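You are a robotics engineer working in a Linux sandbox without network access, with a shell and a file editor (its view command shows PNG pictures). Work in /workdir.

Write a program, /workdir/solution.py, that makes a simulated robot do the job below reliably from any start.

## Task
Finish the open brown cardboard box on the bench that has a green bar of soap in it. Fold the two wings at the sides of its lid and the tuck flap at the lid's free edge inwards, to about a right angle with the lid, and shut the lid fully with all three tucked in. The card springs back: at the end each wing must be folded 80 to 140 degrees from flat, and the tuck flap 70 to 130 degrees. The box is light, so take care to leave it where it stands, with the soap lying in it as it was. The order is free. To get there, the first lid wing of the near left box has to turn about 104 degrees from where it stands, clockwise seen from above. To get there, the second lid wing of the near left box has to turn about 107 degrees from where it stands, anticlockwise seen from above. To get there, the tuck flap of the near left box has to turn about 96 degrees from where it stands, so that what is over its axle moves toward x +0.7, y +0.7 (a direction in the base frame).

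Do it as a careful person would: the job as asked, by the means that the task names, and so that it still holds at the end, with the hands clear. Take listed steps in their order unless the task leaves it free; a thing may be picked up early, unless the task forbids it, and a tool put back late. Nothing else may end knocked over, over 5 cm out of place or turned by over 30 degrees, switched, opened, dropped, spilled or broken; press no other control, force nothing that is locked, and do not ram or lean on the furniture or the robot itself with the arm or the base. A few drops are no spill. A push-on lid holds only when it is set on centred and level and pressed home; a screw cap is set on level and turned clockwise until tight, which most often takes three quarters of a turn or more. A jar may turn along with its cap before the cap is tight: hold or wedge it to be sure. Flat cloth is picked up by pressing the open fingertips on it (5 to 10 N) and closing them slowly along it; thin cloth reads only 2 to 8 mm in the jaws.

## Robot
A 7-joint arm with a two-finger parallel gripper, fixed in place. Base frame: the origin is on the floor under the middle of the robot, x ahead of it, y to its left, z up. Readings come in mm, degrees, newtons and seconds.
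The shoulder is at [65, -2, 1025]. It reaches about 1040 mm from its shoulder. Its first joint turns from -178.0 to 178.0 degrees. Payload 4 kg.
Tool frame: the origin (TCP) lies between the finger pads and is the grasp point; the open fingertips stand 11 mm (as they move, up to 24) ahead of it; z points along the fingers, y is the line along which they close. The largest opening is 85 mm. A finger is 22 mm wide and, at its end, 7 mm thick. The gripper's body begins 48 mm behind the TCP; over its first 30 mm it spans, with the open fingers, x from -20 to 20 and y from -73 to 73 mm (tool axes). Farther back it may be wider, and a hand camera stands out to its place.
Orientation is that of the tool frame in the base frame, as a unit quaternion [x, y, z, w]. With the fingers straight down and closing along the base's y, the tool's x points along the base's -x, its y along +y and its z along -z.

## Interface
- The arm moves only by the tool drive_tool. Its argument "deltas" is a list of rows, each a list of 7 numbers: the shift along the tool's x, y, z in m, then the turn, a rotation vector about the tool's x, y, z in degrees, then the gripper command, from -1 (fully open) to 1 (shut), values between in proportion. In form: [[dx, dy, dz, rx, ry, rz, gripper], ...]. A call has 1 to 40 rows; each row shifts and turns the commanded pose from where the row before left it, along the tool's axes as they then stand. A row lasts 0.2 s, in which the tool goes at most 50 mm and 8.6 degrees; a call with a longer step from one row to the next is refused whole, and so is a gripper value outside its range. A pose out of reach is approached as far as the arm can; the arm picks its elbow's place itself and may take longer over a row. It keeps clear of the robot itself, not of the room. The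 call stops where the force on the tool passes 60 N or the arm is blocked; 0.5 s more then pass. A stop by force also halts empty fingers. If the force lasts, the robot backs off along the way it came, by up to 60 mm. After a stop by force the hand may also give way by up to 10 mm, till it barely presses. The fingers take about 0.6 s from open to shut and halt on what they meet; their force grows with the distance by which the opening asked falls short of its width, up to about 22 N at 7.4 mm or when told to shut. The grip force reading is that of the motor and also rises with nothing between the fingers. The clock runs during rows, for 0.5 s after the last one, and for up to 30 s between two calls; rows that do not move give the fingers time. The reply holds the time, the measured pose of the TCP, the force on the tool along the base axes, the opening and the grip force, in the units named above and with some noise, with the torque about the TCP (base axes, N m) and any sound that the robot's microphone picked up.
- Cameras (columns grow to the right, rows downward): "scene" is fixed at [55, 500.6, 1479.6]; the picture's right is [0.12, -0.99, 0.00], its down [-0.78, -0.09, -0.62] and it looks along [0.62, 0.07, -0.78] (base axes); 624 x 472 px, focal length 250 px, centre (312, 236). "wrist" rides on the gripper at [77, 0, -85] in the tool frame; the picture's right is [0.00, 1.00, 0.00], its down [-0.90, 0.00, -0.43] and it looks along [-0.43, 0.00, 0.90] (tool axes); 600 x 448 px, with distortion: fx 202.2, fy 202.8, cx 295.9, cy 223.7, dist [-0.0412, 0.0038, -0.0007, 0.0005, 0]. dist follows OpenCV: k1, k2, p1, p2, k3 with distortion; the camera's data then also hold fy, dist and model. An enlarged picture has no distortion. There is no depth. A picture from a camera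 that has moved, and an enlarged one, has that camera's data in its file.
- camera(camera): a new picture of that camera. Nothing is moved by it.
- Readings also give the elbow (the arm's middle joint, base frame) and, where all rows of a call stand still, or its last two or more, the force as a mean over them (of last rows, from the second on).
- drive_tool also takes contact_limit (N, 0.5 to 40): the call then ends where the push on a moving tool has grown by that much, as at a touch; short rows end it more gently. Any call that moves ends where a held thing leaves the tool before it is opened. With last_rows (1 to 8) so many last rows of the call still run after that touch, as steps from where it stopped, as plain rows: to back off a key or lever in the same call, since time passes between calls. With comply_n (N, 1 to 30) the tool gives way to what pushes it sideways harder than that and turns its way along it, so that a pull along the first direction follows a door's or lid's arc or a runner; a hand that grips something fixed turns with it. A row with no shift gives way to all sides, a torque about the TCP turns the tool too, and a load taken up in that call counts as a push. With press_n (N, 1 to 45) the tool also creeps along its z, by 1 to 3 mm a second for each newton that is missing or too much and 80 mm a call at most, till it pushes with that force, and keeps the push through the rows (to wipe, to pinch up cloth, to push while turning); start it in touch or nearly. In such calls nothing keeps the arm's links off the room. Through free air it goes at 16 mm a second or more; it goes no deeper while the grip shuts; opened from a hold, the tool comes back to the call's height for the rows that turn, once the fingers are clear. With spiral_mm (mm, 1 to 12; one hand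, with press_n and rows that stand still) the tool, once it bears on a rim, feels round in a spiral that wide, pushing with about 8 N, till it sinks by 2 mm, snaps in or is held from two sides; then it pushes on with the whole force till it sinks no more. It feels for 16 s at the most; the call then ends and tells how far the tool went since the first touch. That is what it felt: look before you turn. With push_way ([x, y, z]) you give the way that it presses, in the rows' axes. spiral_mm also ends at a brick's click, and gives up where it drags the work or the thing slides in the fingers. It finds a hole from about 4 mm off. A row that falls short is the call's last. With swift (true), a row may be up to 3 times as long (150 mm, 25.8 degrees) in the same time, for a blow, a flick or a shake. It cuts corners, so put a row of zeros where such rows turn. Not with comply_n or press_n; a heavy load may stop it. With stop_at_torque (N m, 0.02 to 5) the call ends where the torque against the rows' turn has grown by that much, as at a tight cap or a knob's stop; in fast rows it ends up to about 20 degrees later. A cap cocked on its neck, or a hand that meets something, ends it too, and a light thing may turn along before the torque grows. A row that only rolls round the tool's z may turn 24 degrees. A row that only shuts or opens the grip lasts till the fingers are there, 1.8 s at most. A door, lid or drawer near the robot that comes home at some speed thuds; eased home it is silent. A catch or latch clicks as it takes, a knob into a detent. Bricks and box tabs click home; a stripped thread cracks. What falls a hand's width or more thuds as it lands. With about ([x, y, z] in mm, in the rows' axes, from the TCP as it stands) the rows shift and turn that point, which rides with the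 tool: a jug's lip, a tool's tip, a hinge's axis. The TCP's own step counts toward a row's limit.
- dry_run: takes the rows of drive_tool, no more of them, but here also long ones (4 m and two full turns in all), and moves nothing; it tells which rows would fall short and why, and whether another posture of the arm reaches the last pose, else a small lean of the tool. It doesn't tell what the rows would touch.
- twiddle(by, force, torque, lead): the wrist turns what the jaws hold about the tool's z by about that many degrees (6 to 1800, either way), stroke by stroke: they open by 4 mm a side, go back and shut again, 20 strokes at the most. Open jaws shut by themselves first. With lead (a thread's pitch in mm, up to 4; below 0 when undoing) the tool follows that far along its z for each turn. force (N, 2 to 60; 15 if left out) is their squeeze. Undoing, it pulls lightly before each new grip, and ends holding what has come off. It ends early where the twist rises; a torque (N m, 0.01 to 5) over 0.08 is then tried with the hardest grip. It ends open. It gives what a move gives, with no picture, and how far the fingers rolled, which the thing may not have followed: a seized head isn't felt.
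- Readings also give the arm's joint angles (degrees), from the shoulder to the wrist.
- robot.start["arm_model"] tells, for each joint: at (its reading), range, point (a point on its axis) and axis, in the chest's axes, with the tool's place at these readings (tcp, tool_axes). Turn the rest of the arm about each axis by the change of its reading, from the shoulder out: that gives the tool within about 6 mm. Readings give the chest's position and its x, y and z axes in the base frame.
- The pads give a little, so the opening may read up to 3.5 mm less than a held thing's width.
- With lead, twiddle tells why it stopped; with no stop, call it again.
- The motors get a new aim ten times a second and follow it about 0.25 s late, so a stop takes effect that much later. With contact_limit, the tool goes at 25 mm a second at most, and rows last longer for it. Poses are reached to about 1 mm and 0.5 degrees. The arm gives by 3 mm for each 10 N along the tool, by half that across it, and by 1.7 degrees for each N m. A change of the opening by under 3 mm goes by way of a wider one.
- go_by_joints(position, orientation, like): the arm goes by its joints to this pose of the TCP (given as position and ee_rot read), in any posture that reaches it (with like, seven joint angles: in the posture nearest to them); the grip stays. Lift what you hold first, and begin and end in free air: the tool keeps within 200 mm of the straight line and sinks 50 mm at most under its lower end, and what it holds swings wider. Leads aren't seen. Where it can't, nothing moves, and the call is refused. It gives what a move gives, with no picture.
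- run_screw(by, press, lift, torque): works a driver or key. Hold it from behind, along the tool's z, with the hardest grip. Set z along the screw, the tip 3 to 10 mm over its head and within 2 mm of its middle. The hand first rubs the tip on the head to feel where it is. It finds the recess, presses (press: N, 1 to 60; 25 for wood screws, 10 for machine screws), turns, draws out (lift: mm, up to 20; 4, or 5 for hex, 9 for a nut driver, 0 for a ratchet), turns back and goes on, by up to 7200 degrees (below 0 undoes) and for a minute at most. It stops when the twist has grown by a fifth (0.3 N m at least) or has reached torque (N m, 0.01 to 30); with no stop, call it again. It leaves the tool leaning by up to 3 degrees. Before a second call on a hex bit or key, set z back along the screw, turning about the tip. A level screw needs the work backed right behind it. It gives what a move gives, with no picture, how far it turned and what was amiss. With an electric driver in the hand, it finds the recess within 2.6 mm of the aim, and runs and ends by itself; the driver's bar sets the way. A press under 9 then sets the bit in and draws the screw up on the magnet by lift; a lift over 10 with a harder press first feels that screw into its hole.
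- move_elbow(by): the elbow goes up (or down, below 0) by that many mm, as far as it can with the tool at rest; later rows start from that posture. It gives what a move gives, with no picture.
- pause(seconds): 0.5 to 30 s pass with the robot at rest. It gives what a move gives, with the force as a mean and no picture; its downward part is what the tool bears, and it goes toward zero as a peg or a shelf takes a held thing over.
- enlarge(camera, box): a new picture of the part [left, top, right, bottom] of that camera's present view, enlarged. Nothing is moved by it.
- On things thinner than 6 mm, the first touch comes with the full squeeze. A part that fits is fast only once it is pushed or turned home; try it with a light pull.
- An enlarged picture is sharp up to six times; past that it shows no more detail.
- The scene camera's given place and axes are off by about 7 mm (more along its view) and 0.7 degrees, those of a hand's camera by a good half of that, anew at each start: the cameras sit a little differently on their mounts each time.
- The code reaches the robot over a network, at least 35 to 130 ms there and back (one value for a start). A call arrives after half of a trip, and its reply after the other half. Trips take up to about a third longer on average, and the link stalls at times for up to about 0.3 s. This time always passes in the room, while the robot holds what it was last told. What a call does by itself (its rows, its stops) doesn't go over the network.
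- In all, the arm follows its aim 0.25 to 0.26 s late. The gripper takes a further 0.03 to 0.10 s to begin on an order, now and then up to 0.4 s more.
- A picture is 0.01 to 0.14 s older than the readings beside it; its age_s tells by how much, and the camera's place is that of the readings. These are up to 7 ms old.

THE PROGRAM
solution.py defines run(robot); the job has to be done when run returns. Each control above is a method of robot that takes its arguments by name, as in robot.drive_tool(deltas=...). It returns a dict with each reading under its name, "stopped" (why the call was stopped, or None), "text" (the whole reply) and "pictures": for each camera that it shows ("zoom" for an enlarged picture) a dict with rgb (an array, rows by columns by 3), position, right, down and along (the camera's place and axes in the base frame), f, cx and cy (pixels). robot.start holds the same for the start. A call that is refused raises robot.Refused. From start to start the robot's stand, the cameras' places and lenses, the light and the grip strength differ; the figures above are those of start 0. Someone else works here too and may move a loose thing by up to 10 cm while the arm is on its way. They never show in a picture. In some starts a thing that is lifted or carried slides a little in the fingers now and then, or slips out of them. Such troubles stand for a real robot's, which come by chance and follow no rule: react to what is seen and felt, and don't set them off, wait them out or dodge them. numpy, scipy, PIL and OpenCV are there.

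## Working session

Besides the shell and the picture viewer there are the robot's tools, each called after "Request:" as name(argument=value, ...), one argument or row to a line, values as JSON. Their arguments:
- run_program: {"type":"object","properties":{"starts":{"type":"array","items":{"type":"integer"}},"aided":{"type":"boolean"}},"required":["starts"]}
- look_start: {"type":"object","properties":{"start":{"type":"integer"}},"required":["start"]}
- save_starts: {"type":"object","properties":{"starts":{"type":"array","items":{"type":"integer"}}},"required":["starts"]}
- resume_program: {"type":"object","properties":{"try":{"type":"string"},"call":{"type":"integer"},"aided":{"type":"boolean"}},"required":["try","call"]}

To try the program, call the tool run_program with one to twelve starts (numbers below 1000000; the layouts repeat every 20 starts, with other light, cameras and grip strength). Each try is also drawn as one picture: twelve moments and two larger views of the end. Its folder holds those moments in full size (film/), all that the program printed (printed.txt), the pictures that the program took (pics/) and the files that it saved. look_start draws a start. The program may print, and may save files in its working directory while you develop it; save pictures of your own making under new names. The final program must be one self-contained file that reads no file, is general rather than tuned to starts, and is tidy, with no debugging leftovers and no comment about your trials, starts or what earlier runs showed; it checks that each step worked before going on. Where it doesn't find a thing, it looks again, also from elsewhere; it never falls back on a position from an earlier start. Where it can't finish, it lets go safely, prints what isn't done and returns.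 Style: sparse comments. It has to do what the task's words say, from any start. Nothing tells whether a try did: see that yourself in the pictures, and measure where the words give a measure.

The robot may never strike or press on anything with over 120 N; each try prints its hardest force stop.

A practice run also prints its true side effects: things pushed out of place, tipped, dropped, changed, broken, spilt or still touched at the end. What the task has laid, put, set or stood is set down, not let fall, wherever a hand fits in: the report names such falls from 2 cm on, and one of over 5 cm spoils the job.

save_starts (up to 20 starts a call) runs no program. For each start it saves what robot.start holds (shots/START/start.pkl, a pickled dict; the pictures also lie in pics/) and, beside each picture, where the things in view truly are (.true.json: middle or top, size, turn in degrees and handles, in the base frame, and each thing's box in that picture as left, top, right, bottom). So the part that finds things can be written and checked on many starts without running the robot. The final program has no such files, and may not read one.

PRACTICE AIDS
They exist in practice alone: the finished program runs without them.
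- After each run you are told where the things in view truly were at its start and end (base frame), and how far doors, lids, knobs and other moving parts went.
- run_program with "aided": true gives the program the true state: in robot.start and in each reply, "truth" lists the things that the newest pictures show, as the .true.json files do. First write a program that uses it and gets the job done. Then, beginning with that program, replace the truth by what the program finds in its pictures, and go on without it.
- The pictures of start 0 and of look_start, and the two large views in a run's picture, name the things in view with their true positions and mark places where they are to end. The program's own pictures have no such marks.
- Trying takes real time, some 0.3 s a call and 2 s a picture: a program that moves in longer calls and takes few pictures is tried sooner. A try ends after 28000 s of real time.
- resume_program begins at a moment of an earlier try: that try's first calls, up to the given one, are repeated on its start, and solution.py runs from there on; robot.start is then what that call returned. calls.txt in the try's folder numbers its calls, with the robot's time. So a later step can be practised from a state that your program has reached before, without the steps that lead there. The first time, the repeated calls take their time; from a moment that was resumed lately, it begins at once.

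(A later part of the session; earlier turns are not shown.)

View /workdir/m0.png

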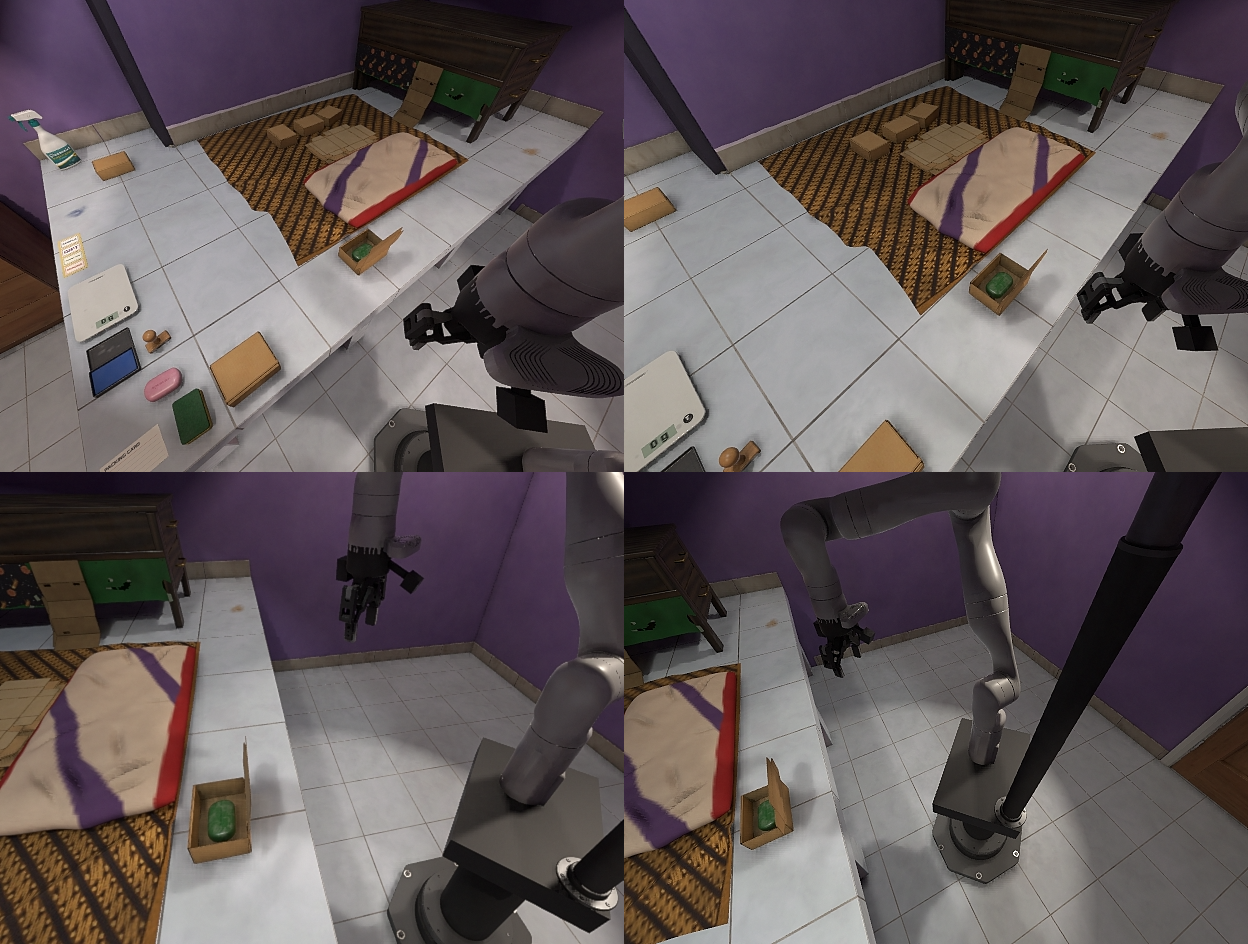

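```bash
cd /workdir; python3 -c "
from PIL import Image
im=Image.new('RGB',(416*4,315*4))
for i in range(16):
    im.paste(Image.open(f'shots/{4+i}/pics/000_scene.png').resize((416,315),Image.LANCZOS),(416*(i%4),315*(i//4)))
im.save('m1.png')
"
python3 - <<'E'
import json
t=json.load(open('/workdir/shots/10/pics/000_scene.true.json'))['things']
for x in t: print(x)
t=json.load(open('/workdir/shots/14/pics/000_scene.true.json'))['things']
for x in t[4:]: print(x)
E
cat > solution.py <<'E'
import numpy as np
from scipy.spatial.transform import Rotation as Rot
from PIL import Image

def frame(z, x):
    z=np.array(z,float); z/=np.linalg.norm(z)
    x=np.array(x,float); x-=z*(x@z); x/=np.linalg.norm(x)
    return np.column_stack([x,np.cross(z,x),z])

def run(robot):
    r=robot.start
    def go(p,R,g=-1):
        nonlocal r
        p0=np.array(r['position']); R0=Rot.from_quat(r['ee_rot']).as_matrix()
        rv=Rot.from_matrix(R0.T@R).as_rotvec()
        n=int(max(np.linalg.norm(p-p0)/40,np.degrees(np.linalg.norm(rv))/8,1))+1
        rows=[];Rc=R0
        for i in range(n):
            rows.append([*(Rc.T@(p-p0)/n/1000),*np.degrees(rv/n),g])
            Rc=Rc@Rot.from_rotvec(rv/n).as_matrix()
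        r=robot.drive_tool(deltas=rows)
        print(r['text'], list(r['pictures']) if 'pictures' in r else None)
    c=np.array([530,460,721.])
    u=np.array([1,1,0])/2**.5; v=np.array([-1,1,0])/2**.5; z=np.array([0,0,1.])
    go(c+z*300,frame(-z,u))
    a=robot.camera(camera='wrist'); print(a['text'])
    go(c+z*220+u*40,frame(-z,u))
    a=robot.camera(camera='wrist')
    for t in a['truth']['things'] if isinstance(a['truth'],dict) else a['truth']: print(t)
    a=robot.enlarge(camera='wrist',box=[150,100,450,324]); print(a['text']); print({k:(v if k!='rgb' else v.shape) for k,v in a['pictures']['zoom'].items()})
    go(c+z*160+u*70,frame(-z-0.5*u,u))
    a=robot.camera(camera='wrist')
    go(c+z*220+u*40,frame(-z,u))
    go(c+z*200+v*60,frame(-z,v))
    a=robot.camera(camera='wrist')
    a=robot.enlarge(camera='wrist',box=[150,100,450,324])
    a=robot.enlarge(camera='scene',box=[340,230,450,330])
E
```

```text
{'name': 'first lid wing of the near left box', 'centre': [428.0, 480.0, 819.0], 'handles': [[419.0, 491.0, 821.0]], 'moves': 'turns', 'axis': [0.1, 0.1, -0.99], 'pivot': [439.0, 467.0, 821.0], 'now': 6.0, 'shut_open': [90.0, 0.0], 'box': [377, 282, 395, 300]}
{'name': 'second lid wing of the near left box', 'centre': [550.0, 357.0, 819.0], 'handles': [[560.0, 348.0, 821.0]], 'moves': 'turns', 'axis': [-0.1, -0.1, 0.99], 'pivot': [538.0, 369.0, 821.0], 'now': 3.0, 'shut_open': [90.0, 0.0]}
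{'name': 'tuck flap of the near left box', 'centre': [482.0, 412.0, 884.0], 'handles': [[482.0, 411.0, 892.0]], 'moves': 'turns', 'axis': [-0.71, 0.71, 0.0], 'pivot': [483.0, 413.0, 872.0], 'now': 4.0, 'shut_open': [90.0, 0.0], 'box': [396, 246, 432, 281]}
{'name': 'lid of the near left box', 'centre': [488.0, 417.0, 823.0], 'handles': [[483.0, 413.0, 867.0]], 'moves': 'turns', 'axis': [-0.71, 0.71, 0.0], 'pivot': [493.0, 423.0, 774.0], 'now': -8.0, 'shut_open': [90.0, -10.0], 'box': [385, 253, 427, 295]}
{'name': 'back wall of the near left box', 'centre': [493.0, 422.0, 748.0], 'handles': [[493.0, 422.0, 769.0]], 'moves': 'turns', 'axis': [-0.71, 0.71, 0.0], 'pivot': [493.0, 423.0, 721.0], 'now': 90.0, 'shut_open': [90.0, 0.0], 'box': [381, 269, 414, 304]}
{'name': 'second side wall of the near left box', 'centre': [581.0, 409.0, 748.0], 'handles': [[581.0, 409.0, 769.0]], 'moves': 'turns', 'axis': [-0.71, -0.71, 0.0], 'pivot': [581.0, 409.0, 721.0], 'now': 90.5, 'shut_open': [90.0, 0.0], 'box': [385, 247, 411, 271]}
{'name': 'bar of soap', 'centre': [530.0, 460.0, 736.0], 'size': [87.0, 57.0, 30.0], 'yaw': -45.0, 'tilt': 0, 'foot_top_z': [721.0, 751.0], 'box': [370, 264, 397, 288]}
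{'name': 'rim fold of the near left box', 'centre': [566.0, 496.0, 775.0], 'moves': 'turns', 'axis': [0.71, -0.71, 0.0], 'pivot': [567.0, 497.0, 774.0], 'now': 90.0, 'shut_open': [90.0, 0.0], 'box': [357, 246, 388, 272]}
{'name': 'first side wall of the near left box', 'centre': [479.0, 511.0, 748.0], 'handles': [[479.0, 511.0, 769.0]], 'moves': 'turns', 'axis': [0.71, 0.71, 0.0], 'pivot': [480.0, 510.0, 721.0], 'now': 90.5, 'shut_open': [90.0, 0.0], 'box': [354, 272, 383, 303]}
{'name': 'cardboard box', 'centre': [530.0, 460.0, 721.0], 'size': [105.0, 143.0, 2.0], 'yaw': 45.0, 'tilt': 0, 'foot_top_z': [720.0, 721.0], 'box': [360, 257, 403, 304]}
{'name': 'locking flap of the near left box', 'centre': [565.0, 494.0, 748.0], 'handles': [[565.0, 494.0, 727.0]], 'moves': 'turns', 'axis': [0.71, -0.71, 0.0], 'pivot': [565.0, 495.0, 774.0], 'now': 90.0, 'shut_open': [90.0, 0.0], 'box': [358, 247, 388, 276]}
{'name': 'front wall of the near left box', 'centre': [568.0, 498.0, 748.0], 'handles': [[568.0, 498.0, 769.0]], 'moves': 'turns', 'axis': [0.71, -0.71, 0.0], 'pivot': [567.0, 497.0, 721.0], 'now': 89.6, 'shut_open': [90.0, 0.0]}
{'name': 'rim fold of the spare box', 'centre': [108.0, 696.0, 775.0], 'moves': 'turns', 'axis': [-0.71, 0.71, 0.0], 'pivot': [107.0, 694.0, 774.0], 'now': 89.9, 'shut_open': [90.0, 0.0], 'box': [273, 299, 282, 369]}
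{'name': 'first lid wing of the spare box', 'centre': [200.0, 688.0, 757.0], 'handles': [[198.0, 686.0, 743.0]], 'moves': 'turns', 'axis': [0.71, 0.71, 0.0], 'pivot': [198.0, 686.0, 774.0], 'now': 90.0, 'shut_open': [90.0, 0.0]}
{'name': 'first side wall of the spare box', 'centre': [196.0, 681.0, 748.0], 'handles': [[196.0, 680.0, 769.0]], 'moves': 'turns', 'axis': [-0.71, -0.71, 0.0], 'pivot': [195.0, 681.0, 721.0], 'now': 89.1, 'shut_open': [90.0, 0.0], 'box': [230, 298, 275, 306]}
{'name': 'tuck flap of the spare box', 'centre': [112.0, 699.0, 762.0], 'handles': [[112.0, 699.0, 754.0]], 'moves': 'turns', 'axis': [0.71, -0.71, 0.0], 'pivot': [112.0, 699.0, 774.0], 'now': 90.0, 'shut_open': [90.0, 0.0], 'box': [273, 302, 280, 370]}
{'name': 'front wall of the spare box', 'centre': [107.0, 694.0, 748.0], 'handles': [[107.0, 694.0, 769.0]], 'moves': 'turns', 'axis': [-0.71, 0.71, 0.0], 'pivot': [108.0, 695.0, 721.0], 'now': 89.6, 'shut_open': [90.0, 0.0], 'box': [275, 299, 285, 369]}
{'name': 'lid of the spare box', 'centre': [147.0, 734.0, 775.0], 'handles': [[116.0, 703.0, 775.0]], 'moves': 'turns', 'axis': [0.71, -0.71, 0.0], 'pivot': [182.0, 769.0, 774.0], 'now': 90.0, 'shut_open': [90.0, -10.0], 'box': [229, 298, 279, 378]}
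{'name': 'cardboard box', 'centre': [145.0, 732.0, 721.0], 'size': [105.0, 143.0, 2.0], 'yaw': -135.0, 'tilt': 0, 'foot_top_z': [720.0, 721.0]}
{'name': 'first side wall of the near left box', 'centre': [515.0, 475.0, 748.0], 'handles': [[515.0, 475.0, 769.0]], 'moves': 'turns', 'axis': [0.71, 0.71, 0.0], 'pivot': [515.0, 475.0, 721.0], 'now': 90.5, 'shut_open': [90.0, 0.0], 'box': [199, 172, 240, 187]}
{'name': 'back wall of the spare box', 'centre': [182.0, 770.0, 748.0], 'handles': [[182.0, 770.0, 769.0]], 'moves': 'turns', 'axis': [0.71, -0.71, 0.0], 'pivot': [182.0, 769.0, 721.0], 'now': 90.0, 'shut_open': [90.0, 0.0], 'box': [228, 306, 231, 378]}
```

View /workdir/m1.png

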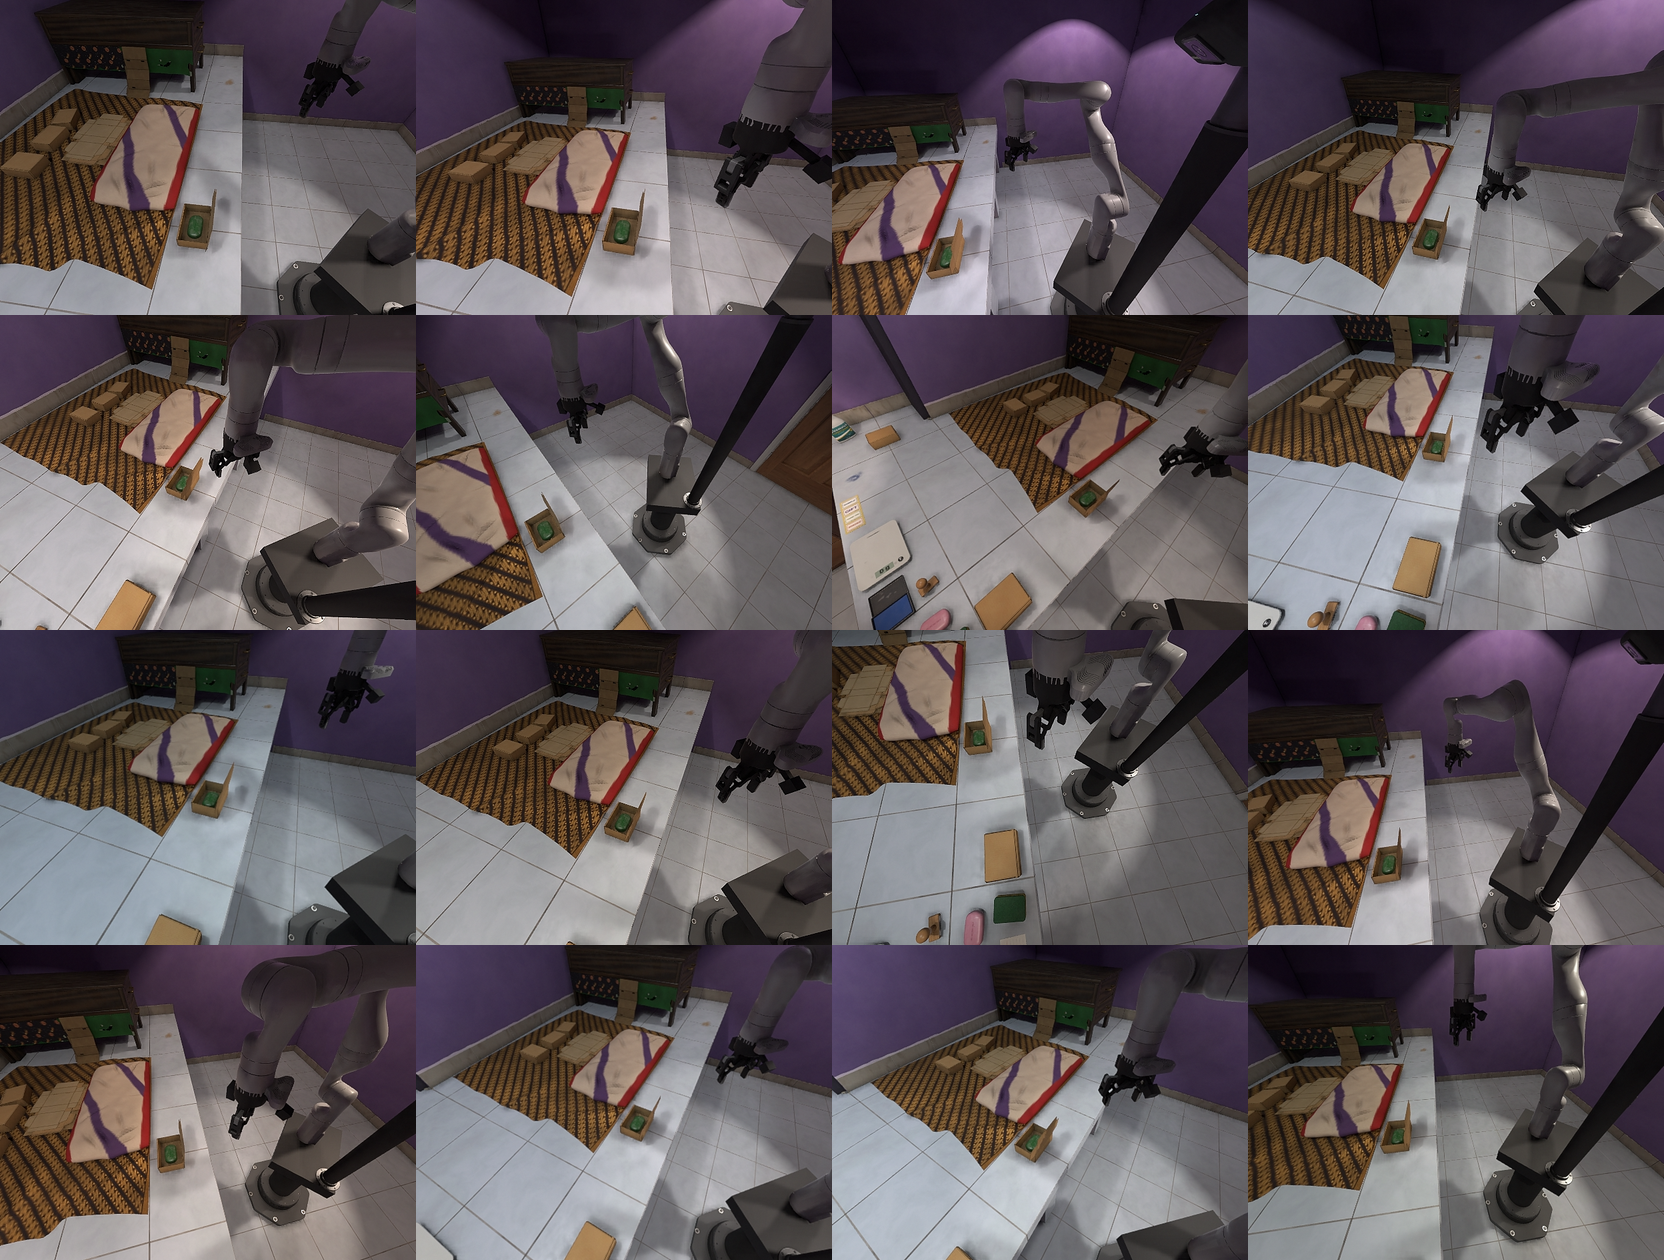

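Request:
run_program(
  starts=[1],
  aided=true,
)

```text
start 1: the program ran to its end; ended at 11 s after 12 calls; force stops 0; side effects: none; picture: runs/002_start1/film.png
truly, at the start (base frame, mm): first lid wing of the near left box middle [428.0, 480.0, 819.0], turned to 6.0 degrees (shut 90.0, open 0.0); second lid wing of the near left box middle [550.0, 357.0, 819.0], turned to 3.0 degrees (shut 90.0, open 0.0); tuck flap of the near left box middle [482.0, 412.0, 884.0], turned to 4.0 degrees (shut 90.0, open 0.0); lid of the near left box middle [488.0, 417.0, 823.0], turned to -8.0 degrees (shut 90.0, open -10.0); back wall of the near left box middle [493.0, 422.0, 748.0], turned to 90.0 degrees (shut 90.0, open 0.0); first side wall of the near left box middle [479.0, 511.0, 748.0], turned to 90.5 degrees (shut 90.0, open 0.0); bar of soap middle [530.0, 460.0, 736.0], turned -45.0 degrees; rim fold of the near left box middle [567.0, 496.0, 775.0], turned to 90.0 degrees (shut 90.0, open 0.0); cardboard box middle [530.0, 460.0, 721.0], turned 45.0 degrees; second side wall of the near left box middle [581.0, 409.0, 748.0], turned to 90.5 degrees (shut 90.0, open 0.0)
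truly, at the end (base frame, mm): first lid wing of the near left box middle [428.0, 480.0, 819.0], turned to 6.0 degrees (shut 90.0, open 0.0); second lid wing of the near left box middle [550.0, 357.0, 819.0], turned to 3.0 degrees (shut 90.0, open 0.0); tuck flap of the near left box middle [482.0, 412.0, 884.0], turned to 4.0 degrees (shut 90.0, open 0.0); lid of the near left box middle [488.0, 417.0, 823.0], turned to -8.0 degrees (shut 90.0, open -10.0); rim fold of the near left box middle [567.0, 496.0, 775.0], turned to 90.0 degrees (shut 90.0, open 0.0); first side wall of the near left box middle [479.0, 511.0, 748.0], turned to 90.5 degrees (shut 90.0, open 0.0); first back ear of the near left box middle [458.0, 460.0, 748.0], turned to 90.0 degrees (shut 90.0, open 0.0); locking flap of the near left box middle [565.0, 494.0, 748.0], turned to 90.0 degrees (shut 90.0, open 0.0); back wall of the near left box middle [493.0, 422.0, 748.0], turned to 90.0 degrees (shut 90.0, open 0.0); front wall of the near left box middle [568.0, 497.0, 748.0], turned to 89.6 degrees (shut 90.0, open 0.0); bar of soap middle [530.0, 460.0, 736.0], turned -45.0 degrees; cardboard box middle [530.0, 460.0, 721.0], turned 45.0 degrees; second back ear of the near left box middle [531.0, 387.0, 748.0], turned to 90.0 degrees (shut 90.0, open 0.0); tab pair of the near left box middle [565.0, 494.0, 722.0], slid to -0.0 (shut 0.0, open 2.0); second side wall of the near left box middle [581.0, 409.0, 748.0], turned to 90.5 degrees (shut 90.0, open 0.0); first side wall of the spare box middle [161.0, 716.0, 748.0], turned to 89.1 degrees (shut 90.0, open 0.0)
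truly, parts that move: first lid wing of the near left box turns from 90 (shut) to 0 (open) degrees: 6 at the start, 6 to 6 on the way, 6 at the end; second lid wing of the near left box turns from 90 (shut) to 0 (open) degrees: 3 at the start, 3 to 3 on the way, 3 at the end; tuck flap of the near left box turns from 90 (shut) to 0 (open) degrees: 4 at the start, 4 to 4 on the way, 4 at the end; lid of the near left box turns from 90 (shut) to -10 (open) degrees: -8 at the start, -8 to -8 on the way, -8 at the end; back wall of the near left box turns from 90 (shut) to 0 (open) degrees: 90 at the start, 90 to 90 on the way, 90 at the end; first side wall of the near left box turns from 90 (shut) to 0 (open) degrees: 90.5 at the start, 90.5 to 90.5 on the way, 90.5 at the end; rim fold of the near left box turns from 90 (shut) to 0 (open) degrees: 90 at the start, 90 to 90 on the way, 90 at the end; second side wall of the near left box turns from 90 (shut) to 0 (open) degrees: 90.5 at the start, 90.5 to 90.5 on the way, 90.5 at the end
x', 'centre': [493.0, 422.0, 748.0], 'handles': [[493.0, 422.0, 769.0]], 'moves': 'turns', 'axis': [-0.71, 0.71, 0.0], 'pivot': [493.0, 422.0, 721.0], 'now': 90.0, 'shut_open': [90.0, 0.0]}
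{'name': 'first back ear of the near left box', 'centre': [458.0, 460.0, 748.0], 'handles': [[469.0, 449.0, 748.0]], 'moves': 'turns', 'axis': [0.01, -0.01, 1.0], 'pivot': [444.0, 474.0, 748.0], 'now': 90.0, 'shut_open': [90.0, 0.0]}
{'name': 'second back ear of the near left box', 'centre': [531.0, 387.0, 748.0], 'handles': [[520.0, 398.0, 748.0]], 'moves': 'turns', 'axis': [0.01, -0.01, -1.0], 'pivot': [545.0, 374.0, 748.0], 'now': 90.0, 'shut_open': [90.0, 0.0]}
{'name': 'cardboard box', 'centre': [530.0, 460.0, 721.0], 'size': [105.0, 143.0, 2.0], 'yaw': 45.0, 'tilt': 0, 'foot_top_z': [720.0, 721.0]}
1.93 times; it has an f, cx and cy of its own
{'position': array([ 613.1,  542.4, 1024.3]), 'right': array([ 0.7087, -0.7055, -0.0019]), 'down': array([-0.6353, -0.6393,  0.4332]), 'along': array([-0.3069, -0.3057, -0.9013]), 'f': 389.8, 'cx': 291.8, 'cy': 246.7, 'age_s': 0.036, 'rgb': (447, 600, 3)}
clock: 6.8
position: [557.9, 488.5, 937.5]
ee_rot: [0.925, 0.38, -0.005, 0.001]
wrist_force: [-0.1, -0.2, 0.5]
torque: [0.0, -0.04, -0.01]
finger_gap: 85.4
grip_force: 0.0
joint angles: [44.6, 71.3, 22.3, 1.8, -22.2, 107.6, 0.7]
elbow: [348.9, 276.8, 1157.3]
out of reach, approached as far as the arm can: row 1 (row 1: joint 4 at its end (1 is at the shoulder); short by 15.0 mm and 6.0 degrees)
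joints allow a turn about the tool's z of: [170.0, -170.0]
chest position: [0.1, -0.0, 1024.7]
chest axes: [[1.0, 0.0, 0.0], [0.0, 1.0, 0.0], [0.0, 0.0, 1.0]] []
clock: 7.8
position: [558.2, 487.8, 941.4]
ee_rot: [0.923, 0.385, 0.0, 0.002]
wrist_force: [-0.3, -0.1, -0.6]
torque: [0.01, 0.02, 0.02]
finger_gap: 85.4
grip_force: 0.0
joint angles: [45.9, 68.3, 22.9, 8.5, -21.7, 103.9, 2.8]
elbow: [337.5, 279.1, 1181.1]
joints allow a turn about the tool's z of: [180.0, -170.0]
chest position: [0.1, -0.0, 1024.7]
chest axes: [[1.0, 0.0, 0.0], [0.0, 1.0, 0.0], [0.0, 0.0, 1.0]] []
clock: 10.8
position: [487.2, 502.0, 922.6]
ee_rot: [0.382, 0.924, 0.001, 0.0]
wrist_force: [-0.2, 0.7, 0.7]
torque: [-0.02, 0.0, -0.03]
finger_gap: 85.4
grip_force: 0.1
joint angles: [52.5, 55.2, 9.8, 40.9, -8.2, 84.3, 89.1]
elbow: [275.6, 269.7, 1264.0]
joints allow a turn about the tool's z of: [280.0, -90.0]
chest position: [0.1, -0.0, 1024.7]
chest axes: [[1.0, 0.0, 0.0], [0.0, 1.0, 0.0], [0.0, 0.0, 1.0]] []
```

```bash
cd /workdir; ls -R runs/002_start1 | head -60; cat runs/002_start1/calls.txt; head -c 5000 runs/002_start1/printed.txt
```

```text
runs/002_start1:
calls.txt
film
film.png
pics
printed.txt
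solution.py

runs/002_start1/film:
00_0s.png
01_0s.png
02_6s.png
03_6s.png
04_6s.png
05_6s.png
06_11s.png
07_11s.png
08_11s.png
09_11s.png
10_11s.png
11_11s.png

runs/002_start1/pics:
000_scene.json
000_scene.png
000_wrist.json
000_wrist.png
002_wrist.json
002_wrist.png
005_wrist.json
005_wrist.png
006_zoom.json
006_zoom.png
008_wrist.json
008_wrist.png
012_wrist.json
012_wrist.png
013_zoom.json
013_zoom.png
014_zoom.json
014_zoom.png
1 4.1 s drive_tool
2 4.2 s camera
3 5.5 s drive_tool
4 5.6 s camera
5 5.7 s enlarge
6 6.8 s drive_tool
7 6.8 s camera
8 7.8 s drive_tool
9 10.8 s drive_tool
10 10.9 s camera
11 11.0 s enlarge
12 11.1 s enlarge
clock: 4.1
position: [530.7, 460.2, 1022.4]
ee_rot: [0.924, 0.383, 0.0, 0.001]
wrist_force: [-0.4, 0.2, -0.8]
torque: [0.04, -0.03, 0.02]
finger_gap: 85.4
grip_force: 0.1
joint angles: [47.6, 57.6, 22.9, 17.7, -19.8, 106.0, 4.5]
elbow: [304.3, 260.7, 1248.0]
joints allow a turn about the tool's z of: [180.0, -170.0]
chest position: [0.1, -0.0, 1024.7]
chest axes: [[1.0, 0.0, 0.0], [0.0, 1.0, 0.0], [0.0, 0.0, 1.0]] []
taken
clock: 5.5
position: [558.7, 488.5, 939.6]
ee_rot: [0.924, 0.384, -0.002, 0.0]
wrist_force: [0.2, 0.9, -0.4]
torque: [-0.02, 0.0, 0.04]
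finger_gap: 85.4
grip_force: 0.0
joint angles: [45.5, 68.9, 21.5, 7.4, -20.8, 104.4, 2.3]
elbow: [339.7, 275.4, 1174.7]
joints allow a turn about the tool's z of: [180.0, -170.0]
chest position: [0.1, -0.0, 1024.7]
chest axes: [[1.0, 0.0, 0.0], [0.0, 1.0, 0.0], [0.0, 0.0, 1.0]] []
{'name': 'first lid wing of the near left box', 'centre': [428.0, 480.0, 819.0], 'handles': [[419.0, 491.0, 821.0]], 'moves': 'turns', 'axis': [0.1, 0.1, -0.99], 'pivot': [439.0, 467.0, 821.0], 'now': 6.0, 'shut_open': [90.0, 0.0]}
{'name': 'second lid wing of the near left box', 'centre': [550.0, 357.0, 819.0], 'handles': [[560.0, 347.0, 821.0]], 'moves': 'turns', 'axis': [-0.1, -0.1, 0.99], 'pivot': [538.0, 369.0, 821.0], 'now': 3.0, 'shut_open': [90.0, 0.0]}
{'name': 'tuck flap of the near left box', 'centre': [482.0, 412.0, 884.0], 'handles': [[482.0, 411.0, 892.0]], 'moves': 'turns', 'axis': [-0.71, 0.71, 0.0], 'pivot': [483.0, 413.0, 872.0], 'now': 4.0, 'shut_open': [90.0, 0.0]}
{'name': 'lid of the near left box', 'centre': [488.0, 417.0, 823.0], 'handles': [[483.0, 413.0, 867.0]], 'moves': 'turns', 'axis': [-0.71, 0.71, 0.0], 'pivot': [493.0, 422.0, 774.0], 'now': -8.0, 'shut_open': [90.0, -10.0]}
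{'name': 'rim fold of the near left box', 'centre': [567.0, 496.0, 775.0], 'moves': 'turns', 'axis': [0.71, -0.71, 0.0], 'pivot': [568.0, 497.0, 774.0], 'now': 90.0, 'shut_open': [90.0, 0.0]}
{'name': 'locking flap of the near left box', 'centre': [565.0, 494.0, 748.0], 'handles': [[565.0, 494.0, 727.0]], 'moves': 'turns', 'axis': [0.71, -0.71, 0.0], 'pivot': [566.0, 495.0, 774.0], 'now': 90.0, 'shut_open': [90.0, 0.0]}
{'name': 'front wall of the near left box', 'centre': [568.0, 497.0, 748.0], 'handles': [[568.0, 497.0, 769.0]], 'moves': 'turns', 'axis': [0.71, -0.71, 0.0], 'pivot': [567.0, 497.0, 721.0], 'now': 89.6, 'shut_open': [90.0, 0.0]}
{'name': 'bar of soap', 'centre': [530.0, 460.0, 736.0], 'size': [87.0, 57.0, 30.0], 'yaw': -45.0, 'tilt': 0, 'foot_top_z': [721.0, 751.0]}
{'name': 'first side wall of the near left box', 'centre': [479.0, 511.0, 748.0], 'handles': [[480.0, 510.0, 769.0]], 'moves': 'turns', 'axis': [0.71, 0.71, 0.0], 'pivot': [480.0, 510.0, 721.0], 'now': 90.5, 'shut_open': [90.0, 0.0]}
{'name': 'second side wall of the near left box', 'centre': [581.0, 409.0, 748.0], 'handles': [[581.0, 409.0, 769.0]], 'moves': 'turns', 'axis': [-0.71, -0.71, 0.0], 'pivot': [581.0, 409.0, 721.0], 'now': 90.5, 'shut_open': [90.0, 0.0]}
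{'name': 'back wall of the near left box', 'centre': [493.0, 422.0, 748.0], 'handles': [[493.0, 422.0, 769.0]], 'moves': 'turns', 'axis': [-0.71, 0.71, 0.0], 'pivot': [493.0, 422.0, 721.0], 'now': 90.0, 'shut_open': [90.0, 0.0]}
{'name': 'first back ear of the near left box', 'centre': [458.0, 460.0, 748.0], 'handles': [[469.0, 449.0, 748.0]], 'moves': 'turns', 'axis': [0.01, -0.01, 1.0], 'pivot': [444.0, 474.0, 748.0], 'now': 90.0, 'shut_open': [90.0, 0.0]}
{'name': 'second back ear of the near left box', 'centre': [531.0, 387.0, 748.0], 'handles': [[520.0, 398.0, 748.0]], 'moves': 'turns', 'axis': [0.01, -0.01, -1.0], 'pivot': [545.0, 374.0, 748.0], 'now': 90.0, 'shut_open': [90.0, 0.0]}
{'name': 'cardboard box', 'centre': [530.0, 460.0, 721.0], 'size': [105.0, 143.0, 2.0], 'yaw': 45.0, 'tilt': 0, 'foot_top_z': [720.0, 721.0]}
1.93 times; it has an f, cx and cy of its own
{'position': array([ 613.1,  542.4, 1024.3]), 'right': array([ 0.7087, -0.7055, -0.0019]), 'down': array([-0.6353, -0.6393,  0.4332]), 'along': array([-0.3069, -0.3057, -0.9013]), 'f': 389.8, 'cx': 291.8, 'cy': 246.7, 'age_s': 0.036, 'rgb': (447, 600, 3)}
clock: 6.8
position: [557.9, 488.5, 937.5]
ee_rot: [0.925, 0.38, -0.005, 0.001]
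wrist_force: [-0.1, -0.2, 0.5]
torque: [0.0, -0.04, -0.01]
finger_gap: 85.4
grip_force: 0.0
joint angles: [44.6, 71.3, 22.3, 1.8, -22.2, 107.6, 0.7]
elbow: [348.9, 276.8, 1157.3]
out of reach, approached as far as the arm can: row 1 (row 1: joint 4 at its end (1 is at the shoulder); short by 15.0 mm and 6.0 degrees)
joints allow a turn about the tool's z of: [170.0, -170.0]
chest position: [0.1, -0.0, 1024.7]
chest axes: [[1.0, 0.0, 0.0], [0.0, 1.0, 0.0], [0.0, 0.0, 1.0]] []
clock: 7.8
position: [558.2, 487.8, 941.4]
ee_rot: [0.923, 0.385, 0.0, 0.002]
wrist_force: [-0.3, -0.1, -0.6]
torque: [0.01, 0.02, 0.02]
finger_gap: 85.4
grip_force: 0.0
joint angles: [45.9, 68.3, 22.9, 8.5, -21.7, 103.9, 2.8]
elbow: [337.5, 279.1, 1181.1]
joints allo
```

View /workdir/runs/002_start1/film.png

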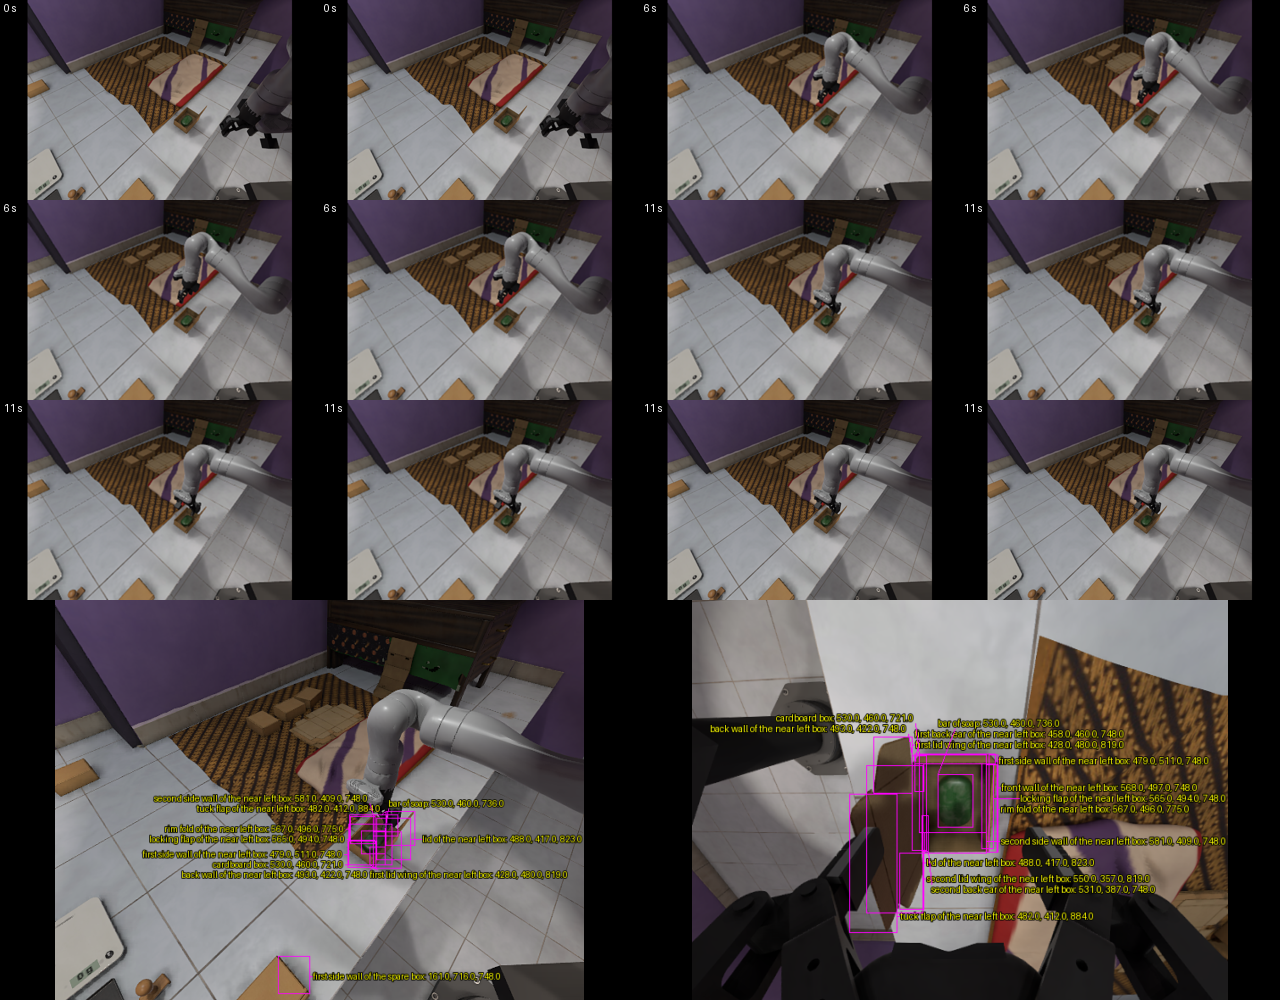

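```bash
cd /workdir/runs/002_start1/pics; python3 -c "
from PIL import Image
im=Image.new('RGB',(1800,1348))
a=Image.open('006_zoom.png');im.paste(a.resize((900,670),Image.BICUBIC),(0,0))
a=Image.open('013_zoom.png');im.paste(a.resize((900,670),Image.BICUBIC),(900,0))
a=Image.open('014_zoom.png');print(a.size);im.paste(a.resize((740,672),Image.BICUBIC),(0,674))
a=Image.open('005_wrist.png');im.paste(a.resize((900,672),Image.BICUBIC),(900,674))
im.save('/workdir/m1.png')
"
```

```text
(624, 472)
```

View /workdir/m1.png

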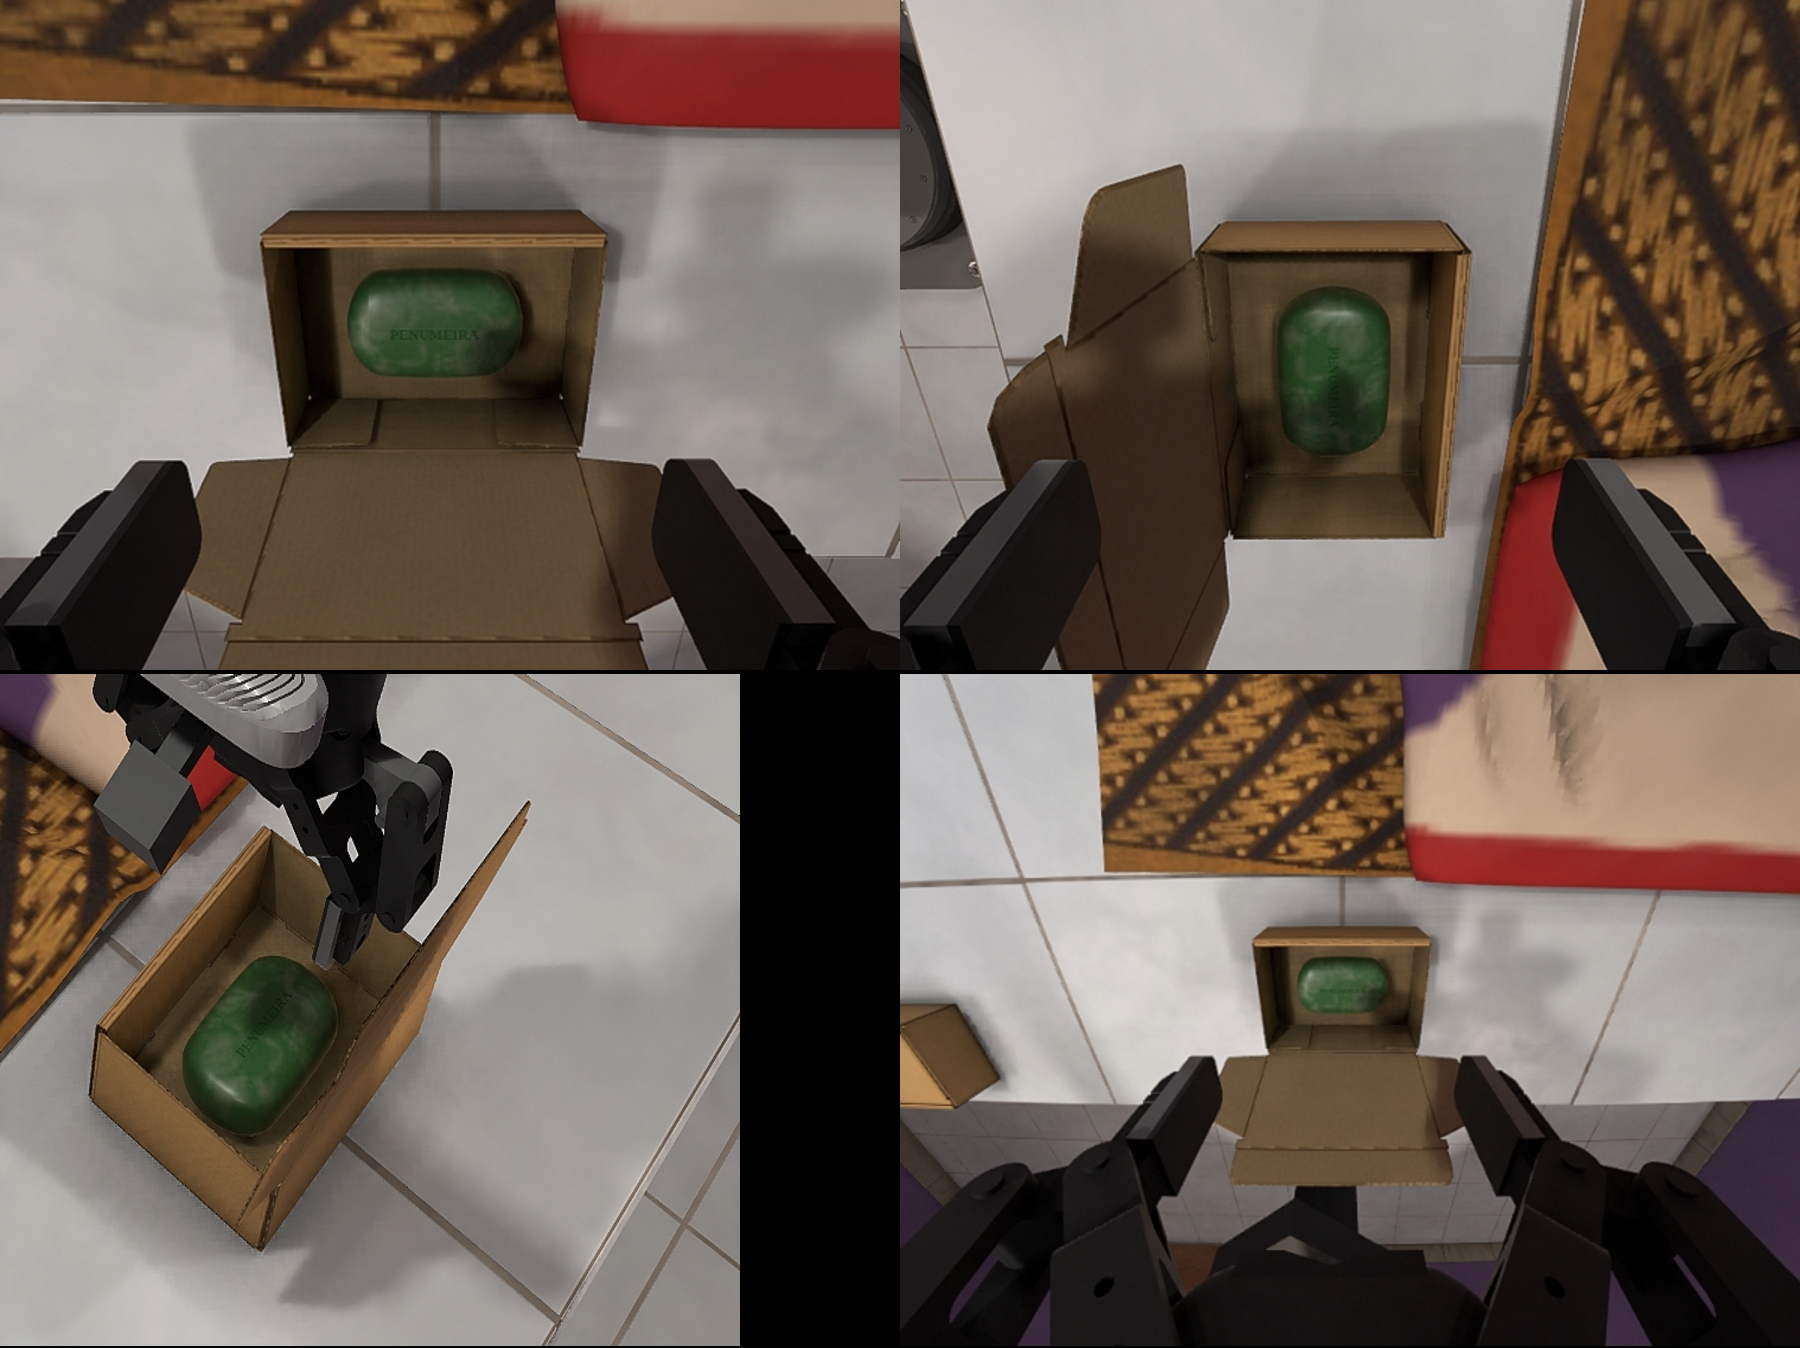

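```bash
mkdir -p /workdir/dev; cd /workdir; cat > dev/lib.py <<'E'
import numpy as np, pickle
from scipy.spatial.transform import Rotation as Rot
np.set_printoptions(precision=1,suppress=True,linewidth=200)
U,V,W=np.eye(3)
def unit(a):
    a=np.array(a,float); return a/np.linalg.norm(a)
def frame(z, x):
    z=unit(z); x=np.array(x,float); x=unit(x-z*(x@z))
    return np.column_stack([x,np.cross(z,x),z])
def rot(axis,deg): return Rot.from_rotvec(unit(axis)*np.radians(deg)).as_matrix()
def gap(mm): return float(np.clip(1-2*mm/85,-1,1))
class Dev:
    def __init__(s,robot):
        s.robot=robot; s.r=robot.start; s.sync(); s.g=gap(s.r['finger_gap']); s.f=open('log.txt','w')
        s.o=None
    def log(s,*a): print(*a,file=s.f,flush=True)
    def sync(s):
        s.p=np.array(s.r['position'],float); s.R=Rot.from_quat(s.r['ee_rot']).as_matrix()
    def things(s,r=None):
        t=(r or s.r).get('truth',[])
        t=t['things'] if isinstance(t,dict) else t
        return {x['name'].replace(' of the near left box',''):x for x in t if 'spare' not in x['name']}
    def box_from_truth(s):
        t=s.things(); l=t['lid']; v=unit(l['axis']); u=np.cross(v,W)
        s.B=np.column_stack([u,v,W]); s.o=np.array(l['pivot'])+u*52.5; s.o[2]=721
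    def state(s,tag='',cam=None):
        r=s.r
        if cam: r=s.robot.camera(camera=cam)
        t=s.things(r)
        a=[t[k]['now'] if k in t else None for k in('lid','first lid wing','second lid wing','tuck flap')]
        b=''
        if 'lid' in t:
            b=str(s.B.T@(np.array(t['lid']['pivot'])-s.o))+str(t['lid']['axis'])
        if 'cardboard box' in t: b+=' yaw %s tilt %s'%(t['cardboard box']['yaw'],t['cardboard box']['tilt'])
        s.log(tag,'t',r['clock'],'L,w1,w2,F',a,b,'tcp',s.B.T@(np.array(s.r['position'])-s.o),'F',s.B.T@np.array(s.r['wrist_force']),'gap',s.r['finger_gap'],s.r['stopped'] or '',[l for l in s.r['text'].split('\n') if 'reach' in l or 'sound' in l or 'heard' in l] or '')
        return a
    def path(s,way,mm=40,deg=8,hold=0,**kw):
        rows=[];p,R=s.p,s.R
        for w in way:
            p1=s.o+s.B@np.array(w[0],float); R1=s.B@w[1]; g=gap(w[2]) if len(w)>2 and w[2] is not None else s.g
            rv=Rot.from_matrix(R.T@R1).as_rotvec(); d=p1-p
            n=max(1,int(np.ceil(max(np.linalg.norm(d)/mm,np.degrees(np.linalg.norm(rv))/deg))))
            for i in range(n):
                rows.append([*map(float,R.T@d/n/1000),*map(float,np.degrees(rv/n)),g]); R=R@Rot.from_rotvec(rv/n).as_matrix()
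            p=p1; s.g=g
        rows+=[[0]*6+[s.g]]*hold
        for i in range(0,len(rows),40):
            s.r=s.robot.drive_tool(deltas=rows[i:i+40],**kw)
            if s.r['stopped'] or 'out of reach' in s.r['text']:
                s.log('STOP',s.r['text']); s.sync(); return False
        s.p,s.R=p,R
        return True
    def go(s,p,R,g=None,**kw): return s.path([(p,R,g)],**kw)
    def here(s): return s.B.T@(s.p-s.o), s.B.T@s.R
    def grip(s,g,n=4):
        s.g=gap(g); s.r=s.robot.drive_tool(deltas=[[0]*6+[s.g]]*n)
    def zoom(s,p=(0,0,70),size=150,cam='scene'):
        c=s.robot.start['pictures'][cam] if 'pictures' in s.robot.start and cam in s.robot.start['pictures'] else None
        if c is None or cam=='wrist': c=s.robot.camera(camera=cam)['pictures'][cam]
        d=s.o+s.B@np.array(p)-c['position']; z=d@c['along']
        x=c['cx']+c['f']*(d@c['right'])/z; y=c['cy']+c['f']*(d@c['down'])/z; h=c['f']*size/z
        H,Wd=c['rgb'].shape[:2]
        r=s.robot.enlarge(camera=cam,box=[int(max(0,x-h*1.3)),int(max(0,y-h)),int(min(Wd,x+h*1.3)),int(min(H,y+h))])
        s.r=dict(s.r,truth=r.get('truth',[]))
        return r
HINGE=np.array([-52.5,0,53.])
def lidframe(a):
    "columns: inner normal, v, along the lid"
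    return rot(V,a)
def onlid(a,n,v,l): return HINGE+lidframe(a)@np.array([n,v,l])
E
cat > solution.py <<'E'
import sys; sys.path.insert(0,'/workdir/dev')
from lib import *
def run(robot):
    d=Dev(robot); d.box_from_truth(); d.state('start')
    R=frame(-W+0.6*U,-U)
    d.go([-130,0,260],R,0); d.state('above')
    d.go([-100,0,130],R,0); d.state('behind'); d.zoom()
    for a in (10,30,50,70,85):
        d.path([(onlid(b,-24,0,75),R) for b in np.arange(a-20,a+.1,5)],mm=8,hold=3); d.state('push %d'%a)
        p,_=d.here(); d.go(onlid(a-45,-24,0,75) if a>30 else onlid(-15,-24,0,75),R,hold=3); d.state('  release')
        d.state('  pic',cam='scene')
    d.go([-130,0,260],R,0); d.state('above',cam='scene')
    d.r=robot.pause(seconds=10); d.state('later',cam='scene')
E
```

```text
(no output)
```

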